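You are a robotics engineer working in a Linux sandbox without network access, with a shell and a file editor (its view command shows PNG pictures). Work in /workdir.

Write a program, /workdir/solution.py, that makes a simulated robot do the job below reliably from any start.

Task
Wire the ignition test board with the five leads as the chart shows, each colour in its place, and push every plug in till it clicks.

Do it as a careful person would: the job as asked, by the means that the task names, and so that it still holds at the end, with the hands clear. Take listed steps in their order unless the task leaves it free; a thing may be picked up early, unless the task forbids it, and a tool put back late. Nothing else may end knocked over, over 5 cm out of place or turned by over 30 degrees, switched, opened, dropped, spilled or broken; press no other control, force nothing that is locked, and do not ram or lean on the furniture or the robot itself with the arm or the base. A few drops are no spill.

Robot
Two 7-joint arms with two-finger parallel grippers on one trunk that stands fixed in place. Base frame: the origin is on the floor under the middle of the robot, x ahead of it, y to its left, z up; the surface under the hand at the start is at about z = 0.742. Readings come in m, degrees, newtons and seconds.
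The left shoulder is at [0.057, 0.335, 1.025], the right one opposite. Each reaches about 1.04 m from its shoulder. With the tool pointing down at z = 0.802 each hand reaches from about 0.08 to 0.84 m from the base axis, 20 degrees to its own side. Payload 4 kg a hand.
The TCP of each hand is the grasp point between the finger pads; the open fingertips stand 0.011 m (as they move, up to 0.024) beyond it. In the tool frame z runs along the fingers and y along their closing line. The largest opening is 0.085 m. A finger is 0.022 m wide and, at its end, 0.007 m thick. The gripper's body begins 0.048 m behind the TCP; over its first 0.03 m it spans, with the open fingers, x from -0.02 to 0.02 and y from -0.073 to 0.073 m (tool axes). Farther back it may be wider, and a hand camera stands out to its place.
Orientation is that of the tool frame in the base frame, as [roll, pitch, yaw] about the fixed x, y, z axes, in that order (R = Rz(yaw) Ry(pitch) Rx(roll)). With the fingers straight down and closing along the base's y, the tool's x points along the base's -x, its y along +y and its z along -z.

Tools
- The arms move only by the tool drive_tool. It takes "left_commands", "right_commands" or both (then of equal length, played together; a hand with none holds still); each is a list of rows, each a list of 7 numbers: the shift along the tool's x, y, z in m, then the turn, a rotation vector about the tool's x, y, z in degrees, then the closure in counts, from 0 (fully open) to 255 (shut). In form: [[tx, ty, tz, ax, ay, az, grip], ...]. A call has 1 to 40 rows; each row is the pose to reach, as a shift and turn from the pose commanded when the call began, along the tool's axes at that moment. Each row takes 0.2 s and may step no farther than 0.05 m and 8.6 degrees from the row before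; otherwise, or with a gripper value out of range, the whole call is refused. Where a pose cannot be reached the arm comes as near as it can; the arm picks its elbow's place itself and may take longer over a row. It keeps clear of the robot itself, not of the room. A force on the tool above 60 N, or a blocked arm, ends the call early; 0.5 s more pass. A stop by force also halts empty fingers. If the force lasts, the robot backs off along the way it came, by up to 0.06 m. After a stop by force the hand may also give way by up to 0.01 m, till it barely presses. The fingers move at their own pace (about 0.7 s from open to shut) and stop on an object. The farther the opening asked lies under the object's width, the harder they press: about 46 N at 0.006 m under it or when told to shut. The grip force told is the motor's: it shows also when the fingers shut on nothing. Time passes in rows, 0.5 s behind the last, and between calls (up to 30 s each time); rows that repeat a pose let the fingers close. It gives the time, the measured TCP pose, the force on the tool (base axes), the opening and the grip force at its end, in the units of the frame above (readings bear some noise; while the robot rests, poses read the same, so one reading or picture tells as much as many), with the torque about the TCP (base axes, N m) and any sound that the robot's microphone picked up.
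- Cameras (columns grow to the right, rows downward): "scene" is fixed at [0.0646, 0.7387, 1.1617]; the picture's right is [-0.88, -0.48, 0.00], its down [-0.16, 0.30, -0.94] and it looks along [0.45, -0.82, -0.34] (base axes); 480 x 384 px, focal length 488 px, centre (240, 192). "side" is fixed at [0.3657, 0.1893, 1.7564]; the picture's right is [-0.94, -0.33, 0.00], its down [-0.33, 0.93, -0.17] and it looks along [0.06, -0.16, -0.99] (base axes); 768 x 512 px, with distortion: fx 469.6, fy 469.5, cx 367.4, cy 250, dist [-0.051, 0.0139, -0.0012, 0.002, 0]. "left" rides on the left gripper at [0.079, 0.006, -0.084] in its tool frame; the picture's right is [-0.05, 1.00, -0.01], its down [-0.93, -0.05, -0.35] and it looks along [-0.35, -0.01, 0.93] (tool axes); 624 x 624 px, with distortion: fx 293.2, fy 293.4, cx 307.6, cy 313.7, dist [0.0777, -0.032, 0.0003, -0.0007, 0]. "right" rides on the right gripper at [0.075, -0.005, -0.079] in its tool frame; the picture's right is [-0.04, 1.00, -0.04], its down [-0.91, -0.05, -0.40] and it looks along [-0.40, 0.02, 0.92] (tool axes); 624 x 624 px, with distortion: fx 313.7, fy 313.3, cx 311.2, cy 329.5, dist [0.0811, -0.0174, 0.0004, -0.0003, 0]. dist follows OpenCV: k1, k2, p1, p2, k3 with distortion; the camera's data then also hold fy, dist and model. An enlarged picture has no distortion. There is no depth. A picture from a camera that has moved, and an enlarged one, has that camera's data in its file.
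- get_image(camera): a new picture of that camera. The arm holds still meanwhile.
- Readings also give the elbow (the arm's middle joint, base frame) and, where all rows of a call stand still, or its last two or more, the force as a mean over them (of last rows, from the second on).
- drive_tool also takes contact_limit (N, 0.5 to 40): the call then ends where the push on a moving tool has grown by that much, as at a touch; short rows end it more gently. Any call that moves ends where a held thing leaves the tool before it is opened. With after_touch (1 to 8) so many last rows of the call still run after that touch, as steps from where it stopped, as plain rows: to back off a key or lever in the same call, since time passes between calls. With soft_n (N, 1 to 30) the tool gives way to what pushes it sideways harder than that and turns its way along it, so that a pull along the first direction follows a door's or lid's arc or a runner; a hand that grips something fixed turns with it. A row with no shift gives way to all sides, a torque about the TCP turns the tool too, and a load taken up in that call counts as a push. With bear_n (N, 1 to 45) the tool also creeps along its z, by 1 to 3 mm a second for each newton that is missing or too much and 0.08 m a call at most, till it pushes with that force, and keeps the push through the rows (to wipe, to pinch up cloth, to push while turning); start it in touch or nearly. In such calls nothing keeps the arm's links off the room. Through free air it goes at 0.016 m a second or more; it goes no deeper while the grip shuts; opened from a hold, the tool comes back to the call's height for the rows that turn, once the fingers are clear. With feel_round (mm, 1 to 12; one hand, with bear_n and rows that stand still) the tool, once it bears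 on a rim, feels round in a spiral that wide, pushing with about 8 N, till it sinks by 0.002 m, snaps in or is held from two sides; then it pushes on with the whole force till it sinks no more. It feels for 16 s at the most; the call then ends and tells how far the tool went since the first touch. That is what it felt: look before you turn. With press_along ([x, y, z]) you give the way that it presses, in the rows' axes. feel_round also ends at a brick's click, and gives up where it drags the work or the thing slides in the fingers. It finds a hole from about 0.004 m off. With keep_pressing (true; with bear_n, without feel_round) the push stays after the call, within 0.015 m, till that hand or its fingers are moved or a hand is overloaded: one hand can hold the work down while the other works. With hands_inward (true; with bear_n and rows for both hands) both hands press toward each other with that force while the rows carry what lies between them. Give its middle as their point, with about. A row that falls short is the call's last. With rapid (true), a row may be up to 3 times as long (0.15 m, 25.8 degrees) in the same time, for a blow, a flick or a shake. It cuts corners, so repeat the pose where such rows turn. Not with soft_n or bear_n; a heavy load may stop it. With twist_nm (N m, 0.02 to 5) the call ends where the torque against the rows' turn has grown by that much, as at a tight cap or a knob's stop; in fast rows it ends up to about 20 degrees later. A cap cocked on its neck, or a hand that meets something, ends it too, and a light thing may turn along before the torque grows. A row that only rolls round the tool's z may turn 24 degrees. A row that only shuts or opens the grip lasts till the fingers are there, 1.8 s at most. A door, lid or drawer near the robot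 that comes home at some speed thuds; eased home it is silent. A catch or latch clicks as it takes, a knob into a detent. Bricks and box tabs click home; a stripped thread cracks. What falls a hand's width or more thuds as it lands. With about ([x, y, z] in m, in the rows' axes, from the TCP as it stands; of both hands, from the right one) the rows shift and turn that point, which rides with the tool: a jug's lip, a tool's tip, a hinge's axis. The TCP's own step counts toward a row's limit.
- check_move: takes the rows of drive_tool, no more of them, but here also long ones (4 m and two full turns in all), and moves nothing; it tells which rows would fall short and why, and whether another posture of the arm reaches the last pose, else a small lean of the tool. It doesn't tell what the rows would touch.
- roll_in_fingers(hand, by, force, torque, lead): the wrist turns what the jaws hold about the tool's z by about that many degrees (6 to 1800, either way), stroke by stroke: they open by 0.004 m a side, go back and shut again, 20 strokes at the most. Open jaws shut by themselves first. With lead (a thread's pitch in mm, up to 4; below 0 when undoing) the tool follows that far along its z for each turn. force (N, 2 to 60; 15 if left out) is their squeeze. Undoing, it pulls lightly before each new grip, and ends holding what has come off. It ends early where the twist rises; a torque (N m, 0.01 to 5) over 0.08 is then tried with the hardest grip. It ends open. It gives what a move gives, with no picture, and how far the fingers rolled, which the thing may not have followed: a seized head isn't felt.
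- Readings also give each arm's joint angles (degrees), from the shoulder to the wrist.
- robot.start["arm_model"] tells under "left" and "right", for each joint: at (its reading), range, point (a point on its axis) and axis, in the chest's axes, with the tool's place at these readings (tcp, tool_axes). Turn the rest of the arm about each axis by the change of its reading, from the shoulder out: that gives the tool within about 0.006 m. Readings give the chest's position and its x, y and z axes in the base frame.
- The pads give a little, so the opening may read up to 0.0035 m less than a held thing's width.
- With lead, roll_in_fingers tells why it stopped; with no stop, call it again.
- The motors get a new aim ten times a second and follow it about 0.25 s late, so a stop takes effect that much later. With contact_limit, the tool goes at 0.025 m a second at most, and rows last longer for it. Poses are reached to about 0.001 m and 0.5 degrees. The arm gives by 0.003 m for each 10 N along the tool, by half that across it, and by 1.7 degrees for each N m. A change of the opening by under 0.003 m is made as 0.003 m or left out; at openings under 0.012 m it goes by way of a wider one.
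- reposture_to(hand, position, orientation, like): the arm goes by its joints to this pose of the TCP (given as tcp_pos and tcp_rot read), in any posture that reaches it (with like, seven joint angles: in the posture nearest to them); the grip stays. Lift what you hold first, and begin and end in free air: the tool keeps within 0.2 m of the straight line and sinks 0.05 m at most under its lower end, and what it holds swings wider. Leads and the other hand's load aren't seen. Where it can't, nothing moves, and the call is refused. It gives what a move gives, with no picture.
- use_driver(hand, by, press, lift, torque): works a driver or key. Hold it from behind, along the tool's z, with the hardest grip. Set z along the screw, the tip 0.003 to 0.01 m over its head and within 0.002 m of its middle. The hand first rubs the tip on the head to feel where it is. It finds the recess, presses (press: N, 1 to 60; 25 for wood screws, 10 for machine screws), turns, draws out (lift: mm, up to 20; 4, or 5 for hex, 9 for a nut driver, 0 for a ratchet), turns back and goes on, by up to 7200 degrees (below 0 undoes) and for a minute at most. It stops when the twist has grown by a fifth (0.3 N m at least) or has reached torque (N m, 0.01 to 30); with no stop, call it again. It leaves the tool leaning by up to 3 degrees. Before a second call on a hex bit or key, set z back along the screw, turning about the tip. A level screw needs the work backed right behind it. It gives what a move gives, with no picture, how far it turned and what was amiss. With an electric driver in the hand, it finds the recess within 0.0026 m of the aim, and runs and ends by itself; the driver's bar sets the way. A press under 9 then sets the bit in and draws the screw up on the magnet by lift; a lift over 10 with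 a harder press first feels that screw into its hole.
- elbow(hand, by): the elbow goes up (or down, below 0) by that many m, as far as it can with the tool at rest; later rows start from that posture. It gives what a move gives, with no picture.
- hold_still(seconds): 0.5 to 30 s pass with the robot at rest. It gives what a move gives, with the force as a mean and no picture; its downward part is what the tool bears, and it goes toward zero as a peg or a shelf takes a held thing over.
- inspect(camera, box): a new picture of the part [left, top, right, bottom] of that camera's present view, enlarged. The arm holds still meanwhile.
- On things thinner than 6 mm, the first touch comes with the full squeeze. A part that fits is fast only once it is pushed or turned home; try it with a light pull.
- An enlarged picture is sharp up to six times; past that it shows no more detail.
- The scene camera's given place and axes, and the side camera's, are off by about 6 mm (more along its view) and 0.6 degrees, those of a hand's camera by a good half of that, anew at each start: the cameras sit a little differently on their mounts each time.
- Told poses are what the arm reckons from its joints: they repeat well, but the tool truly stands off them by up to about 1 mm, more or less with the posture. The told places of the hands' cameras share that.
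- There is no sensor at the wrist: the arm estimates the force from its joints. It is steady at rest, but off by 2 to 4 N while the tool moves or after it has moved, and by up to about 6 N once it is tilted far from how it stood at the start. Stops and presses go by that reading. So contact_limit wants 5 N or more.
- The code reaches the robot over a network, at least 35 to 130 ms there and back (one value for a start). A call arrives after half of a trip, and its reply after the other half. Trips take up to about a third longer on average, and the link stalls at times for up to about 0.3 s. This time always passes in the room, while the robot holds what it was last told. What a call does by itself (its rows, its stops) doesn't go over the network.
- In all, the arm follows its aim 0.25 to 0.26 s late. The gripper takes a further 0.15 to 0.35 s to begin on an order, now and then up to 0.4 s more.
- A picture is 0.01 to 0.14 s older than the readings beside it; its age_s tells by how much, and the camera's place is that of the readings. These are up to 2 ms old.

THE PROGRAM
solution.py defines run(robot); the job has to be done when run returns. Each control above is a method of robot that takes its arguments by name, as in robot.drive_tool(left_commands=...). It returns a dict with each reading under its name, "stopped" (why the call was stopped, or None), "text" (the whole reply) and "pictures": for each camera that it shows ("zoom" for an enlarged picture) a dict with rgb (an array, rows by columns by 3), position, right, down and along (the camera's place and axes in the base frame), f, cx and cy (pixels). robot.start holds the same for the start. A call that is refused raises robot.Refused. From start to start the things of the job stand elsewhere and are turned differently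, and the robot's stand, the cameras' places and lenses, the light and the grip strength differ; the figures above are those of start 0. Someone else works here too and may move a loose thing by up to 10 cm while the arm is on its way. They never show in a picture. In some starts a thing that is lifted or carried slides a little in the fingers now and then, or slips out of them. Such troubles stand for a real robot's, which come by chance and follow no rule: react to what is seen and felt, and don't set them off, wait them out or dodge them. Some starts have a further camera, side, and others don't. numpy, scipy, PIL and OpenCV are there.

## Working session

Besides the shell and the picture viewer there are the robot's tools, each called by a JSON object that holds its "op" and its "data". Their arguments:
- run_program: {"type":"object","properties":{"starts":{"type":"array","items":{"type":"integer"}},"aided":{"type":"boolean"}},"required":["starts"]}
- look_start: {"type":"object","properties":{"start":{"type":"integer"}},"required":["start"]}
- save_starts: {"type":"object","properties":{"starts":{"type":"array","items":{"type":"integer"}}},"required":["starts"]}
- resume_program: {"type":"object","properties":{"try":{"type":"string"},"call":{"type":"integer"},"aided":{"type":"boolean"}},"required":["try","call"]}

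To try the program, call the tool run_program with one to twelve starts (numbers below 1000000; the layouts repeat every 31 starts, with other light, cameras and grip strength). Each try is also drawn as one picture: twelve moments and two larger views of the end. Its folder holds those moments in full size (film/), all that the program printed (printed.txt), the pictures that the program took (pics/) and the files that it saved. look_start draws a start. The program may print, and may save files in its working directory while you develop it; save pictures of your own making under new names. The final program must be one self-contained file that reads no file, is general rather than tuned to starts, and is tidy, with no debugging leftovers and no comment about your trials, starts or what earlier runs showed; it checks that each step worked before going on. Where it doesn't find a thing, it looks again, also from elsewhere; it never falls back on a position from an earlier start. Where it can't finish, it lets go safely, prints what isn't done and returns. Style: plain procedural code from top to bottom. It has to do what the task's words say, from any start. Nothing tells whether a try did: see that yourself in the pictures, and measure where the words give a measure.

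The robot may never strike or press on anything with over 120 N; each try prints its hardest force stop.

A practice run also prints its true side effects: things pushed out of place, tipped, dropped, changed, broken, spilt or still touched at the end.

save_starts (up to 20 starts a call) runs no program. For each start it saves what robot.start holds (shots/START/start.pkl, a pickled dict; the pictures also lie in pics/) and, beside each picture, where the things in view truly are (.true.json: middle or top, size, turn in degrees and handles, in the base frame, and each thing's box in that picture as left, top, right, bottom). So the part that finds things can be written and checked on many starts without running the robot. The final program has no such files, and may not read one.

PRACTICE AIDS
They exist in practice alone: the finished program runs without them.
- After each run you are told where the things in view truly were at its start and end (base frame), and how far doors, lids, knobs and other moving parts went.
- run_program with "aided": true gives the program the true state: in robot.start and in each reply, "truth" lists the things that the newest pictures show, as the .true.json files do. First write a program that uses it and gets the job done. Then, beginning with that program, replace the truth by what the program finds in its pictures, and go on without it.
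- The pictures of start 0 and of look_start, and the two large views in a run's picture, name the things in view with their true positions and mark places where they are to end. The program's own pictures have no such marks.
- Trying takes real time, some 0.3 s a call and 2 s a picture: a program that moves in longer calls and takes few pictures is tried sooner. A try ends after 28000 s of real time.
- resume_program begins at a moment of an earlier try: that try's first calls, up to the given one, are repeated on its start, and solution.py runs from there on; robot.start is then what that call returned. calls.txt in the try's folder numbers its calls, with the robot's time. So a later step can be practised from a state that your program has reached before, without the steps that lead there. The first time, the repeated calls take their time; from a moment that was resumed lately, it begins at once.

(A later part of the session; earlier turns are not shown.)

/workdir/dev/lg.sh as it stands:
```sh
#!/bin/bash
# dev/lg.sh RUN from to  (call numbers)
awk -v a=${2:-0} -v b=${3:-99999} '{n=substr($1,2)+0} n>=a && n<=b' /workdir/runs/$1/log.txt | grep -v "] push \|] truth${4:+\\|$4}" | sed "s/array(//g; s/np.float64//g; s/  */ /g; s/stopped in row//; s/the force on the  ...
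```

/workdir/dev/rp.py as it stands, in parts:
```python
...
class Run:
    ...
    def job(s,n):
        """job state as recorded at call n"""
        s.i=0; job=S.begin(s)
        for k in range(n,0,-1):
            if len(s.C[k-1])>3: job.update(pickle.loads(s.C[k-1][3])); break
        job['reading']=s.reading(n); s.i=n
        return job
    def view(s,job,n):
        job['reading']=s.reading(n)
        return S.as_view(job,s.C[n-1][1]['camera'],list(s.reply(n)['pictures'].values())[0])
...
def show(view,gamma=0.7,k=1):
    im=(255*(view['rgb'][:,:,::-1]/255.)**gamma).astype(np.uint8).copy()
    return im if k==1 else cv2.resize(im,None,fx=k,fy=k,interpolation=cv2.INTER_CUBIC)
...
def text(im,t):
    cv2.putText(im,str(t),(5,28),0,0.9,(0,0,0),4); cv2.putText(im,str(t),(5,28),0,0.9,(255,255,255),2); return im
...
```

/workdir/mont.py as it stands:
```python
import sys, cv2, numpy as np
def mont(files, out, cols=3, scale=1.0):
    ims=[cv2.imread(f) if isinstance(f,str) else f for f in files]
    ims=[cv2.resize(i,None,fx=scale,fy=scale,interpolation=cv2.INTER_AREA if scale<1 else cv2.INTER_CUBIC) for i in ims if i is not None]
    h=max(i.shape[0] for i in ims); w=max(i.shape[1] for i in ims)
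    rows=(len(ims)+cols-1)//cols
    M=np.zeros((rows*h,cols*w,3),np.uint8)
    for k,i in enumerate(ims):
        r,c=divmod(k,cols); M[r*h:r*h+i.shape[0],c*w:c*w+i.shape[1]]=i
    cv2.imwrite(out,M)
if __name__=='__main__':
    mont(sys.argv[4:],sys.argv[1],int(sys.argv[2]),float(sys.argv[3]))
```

```bash
cd /workdir; python3 dev/story.py runs/028*
```

```text
== runs/028_start2
58 o(-122,-210,6 y-0) 7r out(-110,-8 c0.03) *
121 o(-106,-6,10 y-7) 6r *
179 y(-42,118,6 y-15) 2l out(-110,242 c0.00) felt6.4 *
237 y(-96,228,16 y-7) 0l *
292 b(-90,-130,6 y-37) 3r blocked
307 b(-54,-132,6 y-67) 3r out(-110,176 c0.00) *
363 b(-54,178,6 y-15) 1l felt6.2 *
422 r(-44,-24,6 y-52) 8r blocked cord 2.0 out(-110,-126 c0.00)
458 r(-76,-138,6 y15) 10r out(-110,-126 c0.00) *
513 r(-132,-162,6 y83) 8r width 0.0156 missed
537 r(-132,-160,10 y83) 8r width 0.0156 missed
560 r(-132,-160,6 y83) 8r missed cord 2.4 lay(-92,-258 y-7)
593 r(-98,-278,6 y-37) 8r *
643 g(-52,276,6 y45) 5r out(-110,-176 c0.00) *
699 g(-78,-182,10 y-37) 9r blocked cord 0.0 lay(-174,-188 y-82)
732 g(-80,-180,10 y-22) 9r blocked cord None
762 g(-80,-180,6 y-30) 9r blocked cord 0.0 lay(-174,-188 y-82)
797 g(-82,-180,10 y-30) 9r blocked cord 0.0 lay(-176,-186 y-82)
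831 g(-82,-180,10 y-37) 9r blocked cord 0.0 lay(-176,-186 y-82)
864 g(-80,-182,10 y-37) 9r blocked cord 0.0 lay(-210,-130 y-82)
900 g(-194,-124,6 y-67) 9r * SEATS
== runs/028_start4
60 o(-54,-192,6 y-11) 7r out(-110,-16 c0.02) *
118 o(-104,-24,11 y34) 6r *
176 y(-98,112,11 y-11) 2l out(-110,264 c0.00) *
235 y(-100,250,6 y19) 0l *
293 r(-28,8,6 y20) 8r out(-110,-234 c0.00) *
348 r(-114,-236,6 y-93) 10r *
401 b(-92,-96,6 y-153) 3l blocked
416 b(-72,-132,6 y12) 3l blocked cord 2.7 out(-110,82 c0.00)
453 g(-138,278,38 y42) 5l out(-136,-166 c0.04) *
513 g(-108,-152,23 y-3) 9r blocked
528 g(-108,-150,23 y-11) 9r unseen
543 g(-34,0,30 y4) 9r unseen
558 g(-106,-150,23 y-11) 9r blocked
573 g(-106,-152,23 y-11) 9r blocked
588 b(-72,80,6 y12) 3l out(-110,192 c0.00) *
647 b(-128,192,17 y132) 1r blocked cord 6.0 lay(-150,172 y4)
683 b(-146,178,11 y4) 1l width 0.0171 missed
708 b(-144,178,11 y4) 1l width 0.0171 missed
735 b(-146,176,6 y4) 1l missed cord 8.1 lay(-232,190 y79)
770 b(-232,188,6 y79) 1l width 0.0171 missed
794 b(-230,190,6 y79) 1l width 0.0171 missed
819 g(-106,-148,11 y-33) 9r width 0.0177 missed
843 b(-228,190,6 y72) 1l missed cord 2.7 lay(-240,94 y79)
879 g(-102,-146,11 y-33) 9r width 0.0171 missed
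903 b(-226,84,6 y42) 1l slid1.8 *
975 g(-104,-150,11 y-41) 9r missed cord 2.1 lay(-208,-128 y-71) LIMIT
== runs/028_start9
71 o(-152,-86,6 y4) 7r out(-110,-8 c0.03) slid1.3 * BOARD
161 o(-34,-86,6 y14) 6r lay(-94,-144 y-1) BOARD
214 o(-126,-138,6 y-16) 6r width 0.0157 missed
239 o(-126,-138,6 y-16) 6r width 0.0157 missed
263 o(-128,-136,6 y-16) 6r missed cord 6.4 lay(-156,-86 y-1)
298 o(-140,-94,6 y-16) 6r width 0.0157 missed
321 r(-124,116,6 y22) 8r blocked
336 r(-124,136,6 y29) 8r blocked
351 o(-138,-94,6 y-16) 6r width 0.0157 missed
374 g(-52,278,10 y14) 5r out(-110,-176 c0.00) *
434 g(-110,-128,21 y-38) 9r STOP@471 the arm was blocked (hand WEAK@472 *
493 r(-130,122,21 y22) 8r blocked cord 2.5 out(-110,-126 c0.00)
531 b(-90,42,6 y-8) 3r out(-110,176 c0.00) *
588 b(-74,150,6 y67) 1l blocked cord 5.9 lay(-126,136 y-0)
623 b(-126,160,10 y60) 1l BOARD SEATS BOARD SEATS BOARD SEATS BOARD SEATS
905 y(-130,180,16 y-34) 0l blocked BOARD
937 y(-152,156,10 y-38) 0l blocked cord 2.8 out(-100,340 c-0.19)
975 y(-94,204,6 y-8) 0l out(-110,112 c0.00) *
1036 y(-100,116,10 y-91) 2l blocked cord 2.5 lay(-156,172 y-16)
1072 y(-174,146,10 y-61) 2l *
1133 r(-56,-144,6 y-9) 10r out(-110,-126 c0.00) *
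1192 r(-106,-120,6 y73) 8r *
1247 o(-110,-76,6 y-2) 6r blocked cord 2.8 lay(-206,-132 y-92)
1282 o(-180,-114,6 y-62) 6r width 0.0157 missed
1307 o(-176,-116,6 y-62) 6r width 0.0157 missed
1333 o(-180,-114,6 y-62) 6r missed cord 6.4 lay(-230,-126 y-17) LIMIT
```

```bash
cd /workdir && cat src/*.py dev/wrap.py > dev/sol.py; for a in "028_start2 513 536" "028_start4 683 707" "028_start4 819 842" "028_start9 214 238"; do dev/lg.sh $a | grep "close\|grip\|down\|width" | cut -c1-150; done; python3 - <<'E'
import sys; sys.path.insert(0,'/workdir/dev')
from rp import *
ims=[]
for d,a,b in (('028_start2',514,533),('028_start4',684,703),('028_start4',820,838),('028_start9',215,234),('028_start2',700,709),('028_start4',514,523),('028_start9',589,598),('028_start9',1037,1046)):
    R=Run(d); n=max(k for k in R.files if a<=k<=b and R.C[k-1][0]=='inspect'); job=R.job(n)
    ims.append(text(cv2.resize(show(R.view(job,n)),(400,400),interpolation=cv2.INTER_AREA),d[-1]+':%d'%n))
cv2.imwrite('v/a.png',np.vstack([np.hstack(ims[i:i+4]) for i in range(0,8,4)]))
E
```

```text
[522] close [([ 0.401, -0.291, 0.750, 82.2, -0.329, 10.1 ]), 1.3, 0.66)]
[522] grip 8 {cost: -0.117, blocked: 0.0, shift: 0.0, opening: 0.024, depth: 0.005, tilt: 8.6, yaw: 82.2}
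[528] down [-0.396 -0.201 0.448] [ 0.1 -0.1 2.7]
[529] width 0.015
[692] close [([ 0.485, 0.176, 0.755, 2.2, -5.9, 8.5]), 1.3, 0.69)]
[692] grip 1 {cost: -0.12, blocked: 0.0, shift: 0.0, opening: 0.025, depth: 0.006, tilt: 3.0, yaw: 2.2}
[699] down [-0.392 0.615 0.320] [0.3 0.5 1.8]
[700] width 0.017
[828] close [([ 0.552, -0.143, 0.757, -32.8 , 10.5, 7.0]), 1.3, 0.85)]
[828] grip 9 {cost: 5.7, blocked: 5.3, shift: 0.002, opening: 0.021, depth: 0.003, tilt: 34.5, yaw: -32.8}
[834] down [-0.232 0.018 0.045] [-2.8 -1.3 -0.7]
[835] width 0.017
[223] close [([ 0.447, -0.387, 0.743, -15.4, -0.192, 4.5 ]), 1.3, 0.73)]
[223] grip 6 {cost: -0.105, blocked: 0.0, shift: 0.0, opening: 0.023, depth: 0.005, tilt: 8.8, yaw: -15.4}
[230] down [-0.320 -0.11 0.354] [-0.3 -0.7 -0.4]
[231] width 0.015
```

View /workdir/v/a.png

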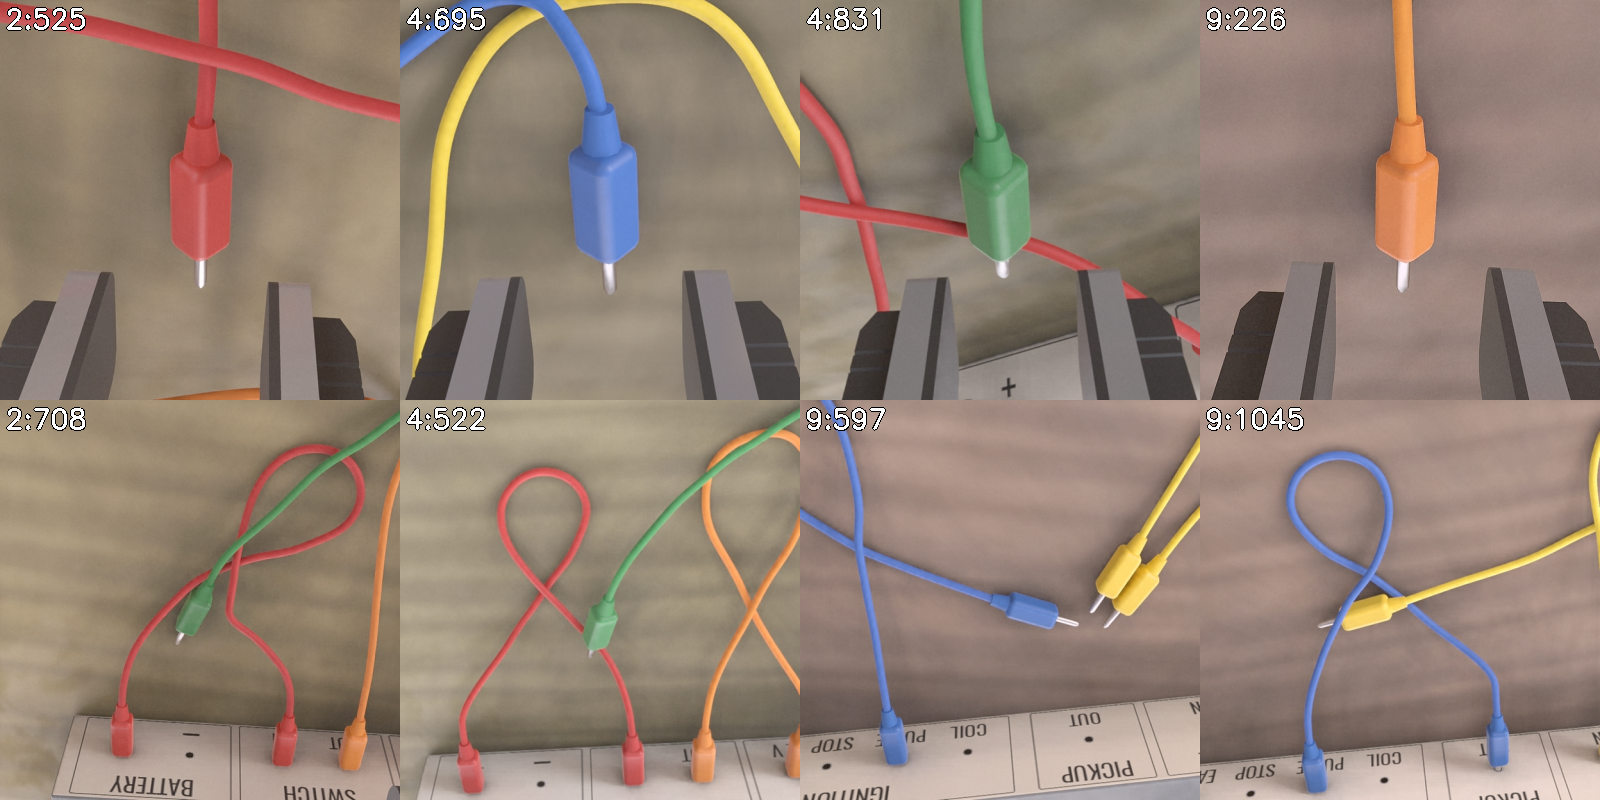

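```bash
cd /workdir && wc -l src/*.py && cat src/00_head.py src/10_motion.py src/20_camera.py
```

```text
   45 src/00_head.py
  184 src/10_motion.py
  139 src/20_camera.py
  193 src/30_board.py
  336 src/40_leads.py
  395 src/50_grip.py
  291 src/60_insert.py
  180 src/90_main.py
 1763 total
"""Wire the ignition test board as its chart shows.

The hand cameras find the row of sockets, are calibrated on it and read the chart. Each plug
is then measured from several sides, gripped across its body, lined up with its socket and
pushed in, step by step, till it clicks. Plugs that can't be gripped are first drawn clear.
"""
import itertools

import cv2
import numpy as np
from scipy import ndimage
from scipy.optimize import least_squares
from scipy.spatial import cKDTree
from scipy.spatial.transform import Rotation

SIDES = {"left": 1.0, "right": -1.0}
OTHER = {"left": "right", "right": "left"}
UP = np.array([0.0, 0.0, 1.0])
HUES = {"red": 2.0, "orange": 25.0, "yellow": 49.0, "green": 124.0, "blue": 221.0}
COLOURS = list(HUES)

# Shapes in metres at nominal size; the true size follows from the sockets' spacing.
SOCKETS = np.array([260, 190, 120, 80, 40, 0, -40, -95, -135, -190, -230]) / 1000
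SOCKET_HEIGHT = 0.030
BODY_HALF, BODY_RADIUS, BODY_ROUND = 0.013, 0.006, 0.002
PIN_LENGTH, PIN_RADIUS = 0.015, 0.0018
PAST_RIM = 0.0045
TAIL_LENGTH, TAIL_RADII = 0.010, (0.0042, 0.003)
CORD_RADIUS, HANGING_LENGTH = 0.0018, 0.435
ROUGH_TABLE_Z = 0.742
# The case, the five parts on it and the chart, in the board's frame: (from, to).
BOARD_BOXES = np.array([[[0, -265, -900], [120, 316, 66]], [[46, -264, -900], [112, -156, 160]],
                        [[60, -135, -900], [100, -95, 100]], [[42, -3, -900], [107, 83, 93]],
                        [[68, 163, -900], [92, 217, 93]], [[41, 240, -900], [100, 283, 118]],
                        [[170, -250, -900], [400, 350, 320]]]) / 1000

# The robot.
FINGERTIP, PAD_HALF, PAD_THICK = 0.024, 0.011, 0.007
WRIST_TO_TCP, WRIST_REACH = 0.31, 0.722
ARM_STIFFNESS, HOLD_SLOPE = 1800, 50
PAD_EDGES = np.array([[[11, 44.22, -25], [11, 44.22, 3]], [[11, 49.26, -25], [11, 49.26, 3]],
                      [[11, 42.65, -25], [11, 42.65, 3]], [[-11, 42.65, -25], [-11, 42.65, 3]],
                      [[11, 45, -26.6], [11, 48.5, -26.6]], [[10, 42.65, -26.6], [-10, 42.65, -26.6]],
                      [[3, 42.65, 10.86], [-3, 42.65, 10.86]]]) / 1000
POSTURE = [-35, 30, -55, 100, -145, -60, -40]


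# ---------------------------------------------------------------- moving

def heading(yaw, pitch=0.0):
    yaw, pitch = np.radians(yaw), np.radians(pitch)
    return np.array([np.cos(yaw) * np.cos(pitch), np.sin(yaw) * np.cos(pitch), np.sin(pitch)])


def wrap(angle):
    return (angle + 180.0) % 360.0 - 180.0


def yaw_of(direction):
    return np.degrees(np.arctan2(direction[1], direction[0]))


def frame(yaw, pitch=0.0, roll=0.0):
    """Axes with x along the heading (pitch raises it), y to its left and z up."""
    return Rotation.from_euler("ZYX", [yaw, -pitch, roll], degrees=True).as_matrix()


def tool_axes(yaw, tilt):
    """Fingers down and closing across the heading; the hand leans back by tilt."""
    return frame(yaw, tilt) @ np.diag([-1.0, 1.0, -1.0])


def axes_between(first, second, part):
    """The tool's axes part of the way, turning by way of straight ahead rather than the shortest way."""
    angles = np.array([[yaw_of(-axes[:, 0]), np.degrees(np.arcsin(-axes[2, 0]))] for axes in (first, second)])
    return tool_axes(*(angles[0] + part * (angles[1] - angles[0])))


def turn_between(first, second):
    return Rotation.from_matrix(first.T @ second).as_rotvec(degrees=True)


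def pose_of(job, hand):
    reading = job["reading"]
    axes = Rotation.from_euler("xyz", reading[hand + "_tcp_rot"], degrees=True).as_matrix()
    return np.array(reading[hand + "_tcp_pos"], float), axes


def force_of(job, hand):
    return np.array(job["reading"][hand + "_contact_force"], float)


def row_to(origin, pose, grip):
    shift = origin[1].T @ (pose[0] - origin[0])
    return [*shift.tolist(), *turn_between(origin[1], pose[1]).tolist(), grip]


def drive(job, hand, poses, step=0.04, **options):
    """Go through the poses on straight lines. False if the arm was stopped."""
    path = [job["aim"][hand]]
    for point, axes in poses:
        begin, begin_axes = path[-1]
        turn = turn_between(begin_axes, axes)
        count = int(np.ceil(max(np.linalg.norm(point - begin) / step, np.linalg.norm(turn) / 8, 1)))
        for part in np.arange(1, count + 1) / count:
            turned = Rotation.from_rotvec(turn * part, degrees=True).as_matrix()
            path.append((begin + (point - begin) * part, begin_axes @ turned))
    for first in range(1, len(path), 40):
        piece = path[first:first + 40]
        rows = [row_to(job["aim"][hand], pose, job["grip"][hand]) for pose in piece]
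        job["reading"] = job["robot"].drive_tool(**{hand + "_commands": rows}, **options)
        job["heard"] += str(job["reading"].get("heard", ""))
        if job["reading"]["stopped"]:
            job["aim"][hand] = pose_of(job, hand)
            return False
        job["aim"][hand] = piece[-1]
    return True


def is_at(job, hand, pose):
    point, axes = pose_of(job, hand)
    return (np.linalg.norm(point - pose[0]) < 0.004
            and np.linalg.norm(turn_between(axes, pose[1])) < 1.5)


def move(job, hand, poses, step=0.04, **options):
    """A drive through free air. False if the hand didn't arrive."""
    for way in (poses, poses[-1:]):
        if not drive(job, hand, way, step, **options):
            return False
        if is_at(job, hand, poses[-1]):
            return True
        job["aim"][hand] = pose_of(job, hand)
    return False


def trim(job, hand, point, offset, within):
    """Correct the hand's place till the tool's point at offset stands at point."""
    for _ in range(3):
        tcp, axes = pose_of(job, hand)
        error = point - tcp - axes @ offset
        if np.linalg.norm(error) < within:
            return
        drive(job, hand, [(job["aim"][hand][0] + 0.8 * error, job["aim"][hand][1])])


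def closure(opening):
    return int(np.clip(np.interp(opening, [0, 0.0215, 0.0353, 0.085], [255, 190, 150, 0]), 0, 255))


def set_opening(job, hand, opening):
    job["grip"][hand] = closure(opening)
    drive(job, hand, [job["aim"][hand]] * 2)
    return job["reading"][hand + "_width"]


def stretch(job, hand, pose):
    """How far the wrist is from the shoulder."""
    return np.linalg.norm(pose[0] - WRIST_TO_TCP * pose[1][:, 2] - job["shoulder"][hand])


def can_follow(job, hand, poses):
    rows = [row_to(job["aim"][hand], pose, job["grip"][hand]) for pose in poses]
    try:
        return "fall short" not in job["robot"].check_move(**{hand + "_commands": rows})["text"]
    except job["robot"].Refused:
        return False


def rest_pose(hand):
    return np.array([0.44, 0.42 * SIDES[hand], ROUGH_TABLE_Z + 0.28]), tool_axes(0, 0)


def reset_posture(job, hand):
    """Take the posture with the wrist turned over, which lets the hand turn far both ways."""
    for x, y, z in ((0.44, 0.36, 0.30), (0.38, 0.30, 0.34), (0.48, 0.25, 0.34)):
        try:
            job["reading"] = job["robot"].reposture_to(
                hand=hand, position=[x, y * SIDES[hand], ROUGH_TABLE_Z + z],
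                orientation=[180, 0, 180], like=POSTURE)
        except job["robot"].Refused:
            continue
        job["aim"][hand] = pose_of(job, hand)
        return True
    return False


def is_cramped(job, hand):
    joints = job["reading"][hand + "_joint angles"]
    return joints[1] < 3 or not -140 < joints[2] < 30 or joints[5] > 0


def within_reach(job, hand, pose):
    """The pose, drawn toward the shoulder as far as the arm's length asks."""
    point, axes = pose
    while stretch(job, hand, (point, axes)) > WRIST_REACH - 0.005:
        point = point - 0.002 * heading(yaw_of(point - job["shoulder"][hand]))
    return point, axes


def raised(job, hand, pose, height):
    return within_reach(job, hand, (np.maximum(pose[0], [-9, -9, height]), pose[1]))


def travel(job, hand, pose):
    """Bring the empty hand to a pose, over all that stands on the table."""
    clear = ROUGH_TABLE_Z + 0.215
    if stretch(job, hand, pose) > WRIST_REACH:
        return False
    for again in (True, False):
        way = [raised(job, hand, job["aim"][hand], clear), raised(job, hand, pose, clear), pose]
        yaws = [yaw_of(-axes[:, 0]) for _, axes in way[:2]]
        if abs(yaws[0] - yaws[1]) > 120:
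            way.insert(1, ((way[0][0] + way[1][0]) / 2, tool_axes(np.mean(yaws), 0)))
        if not is_cramped(job, hand) and can_follow(job, hand, way) and move(job, hand, way):
            return True
        if again:
            move(job, hand, [raised(job, hand, job["aim"][hand], clear + 0.05)])
            reset_posture(job, hand)
    log('travel failed', hand, pose[0])  #DEV
    return False


def rest(job, hand):
    if not is_at(job, hand, rest_pose(hand)):
        travel(job, hand, rest_pose(hand))
        if job["reading"][hand + "_joint angles"][2] < -95:
            reset_posture(job, hand)
            move(job, hand, [rest_pose(hand)])


# ---------------------------------------------------------------- pictures

def place_camera(view, correction):
    """Set the view's pose from the told one and the correction of the camera's mount."""
    position, axes = view["told"]
    view["position"] = position + correction[:3] @ axes
    view["axes"] = Rotation.from_rotvec(correction[3:6]).as_matrix() @ axes


def look(job, hand, box=None):
    """A picture of a hand's camera, or an enlarged part of it."""
    if box is None:
        picture = job["robot"].get_image(camera=hand)["pictures"][hand]
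    else:
        picture = job["robot"].inspect(camera=hand, box=[int(v) for v in box])["pictures"]["zoom"]
    return as_view(job, hand, picture)


def as_view(job, hand, picture):
    left, _, right = np.linalg.svd(np.array([picture["right"], picture["down"], picture["along"]]))
    view = {"hand": hand, "rgb": np.asarray(picture["rgb"]),
            "told": (np.array(picture["position"], float), left @ right),
            "focal": np.array([picture["f"], picture.get("fy", picture["f"])]),
            "centre": np.array([picture["cx"], picture["cy"]]) - 0.5,
            "dist": np.array(picture.get("dist", np.zeros(5)), float)}
    place_camera(view, job["correction"][hand])
    view["tool"] = pose_of(job, hand)
    view["opening"] = job["reading"][hand + "_width"]
    return view


def project(view, points):
    local = (np.asarray(points) - view["position"]) @ view["axes"].T
    depth = np.maximum(local[..., 2], 1e-4)
    x, y = local[..., 0] / depth, local[..., 1] / depth
    k1, k2, p1, p2 = view["dist"][:4]
    r2 = np.minimum(x * x + y * y, 2.5)
    grow = 1 + k1 * r2 + k2 * r2 * r2
    bent = np.stack([x * grow + 2 * p1 * x * y + p2 * (r2 + 2 * x * x),
                     y * grow + 2 * p2 * x * y + p1 * (r2 + 2 * y * y)], -1)
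    return bent * view["focal"] + view["centre"]


def on_plane(view, pixels, point, normal):
    """Where the pixels' rays meet a plane."""
    flat = (np.reshape(pixels, (-1, 1, 2)) - view["centre"]) / view["focal"]
    if len(flat):
        flat = cv2.undistortPoints(flat, np.eye(3), view["dist"])
    rays = np.c_[flat.reshape(-1, 2), np.ones(len(flat))] @ view["axes"]
    return view["position"] + rays * ((point - view["position"]) @ normal / (rays @ normal))[:, None]


def pixels_per_metre(view, point):
    return view["focal"][0] / max((point - view["position"]) @ view["axes"][2], 0.02)


def look_at(job, hand, point, radius):
    """An enlarged picture of what lies within radius of a point."""
    view = dict(job["camera"][hand])
    tcp, axes = pose_of(job, hand)
    view["told"] = tcp + axes @ view["mount"][0], view["mount"][1] @ axes.T
    place_camera(view, job["correction"][hand])
    size = min(view["rgb"].shape[:2])
    half = int(np.clip(radius * pixels_per_metre(view, point), size / 12, size / 2))
    middle = np.clip(project(view, point), half, size - half).astype(int)
    return look(job, hand, [*(middle - half), *(middle + half)])


def pick_pixels(image, pixels, outside):
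    """The image's values at the nearest pixels."""
    x, y = np.moveaxis(np.rint(np.clip(pixels, -5, 5000)).astype(int), -1, 0)
    inside = (x >= 0) & (y >= 0) & (x < image.shape[1]) & (y < image.shape[0])
    return np.where(inside, image[y * inside, x * inside], outside)


def disc(size):
    return cv2.getStructuringElement(cv2.MORPH_ELLIPSE, (int(size) | 1,) * 2)


def nearest_colour(hue):
    return np.argmin([np.abs(wrap(hue - middle)) for middle in HUES.values()], axis=0)


def sample(image, pixels):
    return cv2.remap(image, pixels.astype(np.float32), None, cv2.INTER_CUBIC, borderMode=cv2.BORDER_REPLICATE)


def pad_edges(view, side):
    """Points along the edges of an open finger's pad, and the way across each in the picture."""
    tcp, axes = view["tool"]
    points = tcp + np.linspace(PAD_EDGES[:, 0], PAD_EDGES[:, 1], 12, axis=1) * [1, side, 1] @ axes.T
    along = np.gradient(project(view, points), axis=1)
    return points, along[..., ::-1] * [1, -1] / np.linalg.norm(along, axis=-1, keepdims=True)


def calibrate(job, hand):
    """Find how the camera truly sits on the hand, by the pads of the open fingers."""
    tcp, axes = pose_of(job, hand)
    job["correction"][hand] = np.zeros(6)
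    views = {side: look_at(job, hand, tcp + axes @ [0.004, side * 0.046, -0.008], 0.032) for side in (-1, 1)}
    shifts = np.mgrid[-11:11.1:0.4, -11:11.1:0.4, -15:15.1:1.0].reshape(3, -1).T / 1000
    scores = np.zeros(len(shifts))
    for side, view in views.items():
        view["smooth"] = cv2.GaussianBlur(view["rgb"].astype(np.float32), (0, 0), 1.0) + 8
        down, right = np.gradient(np.log(view["smooth"]), axis=(0, 1))
        for points, across in zip(*pad_edges(view, side)):
            edge = np.tanh(np.abs(right * across[0, 0] + down * across[0, 1]).max(2) / 0.04)
            edge = cv2.GaussianBlur(edge, (0, 0), 2.5)
            for point in points[1::3]:
                scores += pick_pixels(edge, project(view, point - shifts @ view["axes"]), 0.1)
    spread = np.repeat([0.004, 0.007], 3)
    correction = np.r_[shifts[scores.argmax()], 0, 0, 0]
    for span in (7, 6, 4, 3):
        found = []
        steps = np.arange(-span - 1, span + 1.01, 0.1)
        for side, view in views.items():
            place_camera(view, correction)
            points, across = (part.reshape(-1, part.shape[-1]) for part in pad_edges(view, side))
            pixels = project(view, points)
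            profile = sample(view["smooth"], pixels[:, None] + steps[:, None] * across[:, None])
            change = np.linalg.norm(profile[:, 20:] - profile[:, :-20], axis=-1) / profile.mean((1, 2))[:, None]
            offset = steps[10:-10][change.argmax(1)]
            good = (change.max(1) > 0.06) & (np.abs(offset) < span - 0.05)
            found.append((view, points[good], (pixels + offset[:, None] * across)[good], across[good]))

        def errors(values):
            misses = []
            for view, points, pixels, across in found:
                place_camera(view, values * spread)
                misses.append(((project(view, points) - pixels) * across).sum(1) * 5 / span)
            return np.concatenate([values, *misses])

        fit = least_squares(errors, correction / spread, loss="cauchy")
        correction = fit.x * spread
    job["correction"][hand] = correction
    log('calibrated', hand, correction * 1000, (np.abs(fit.fun[6:]) < 1).sum())  #DEV
    return (np.abs(fit.fun[6:]) < 1).sum() > 110
```

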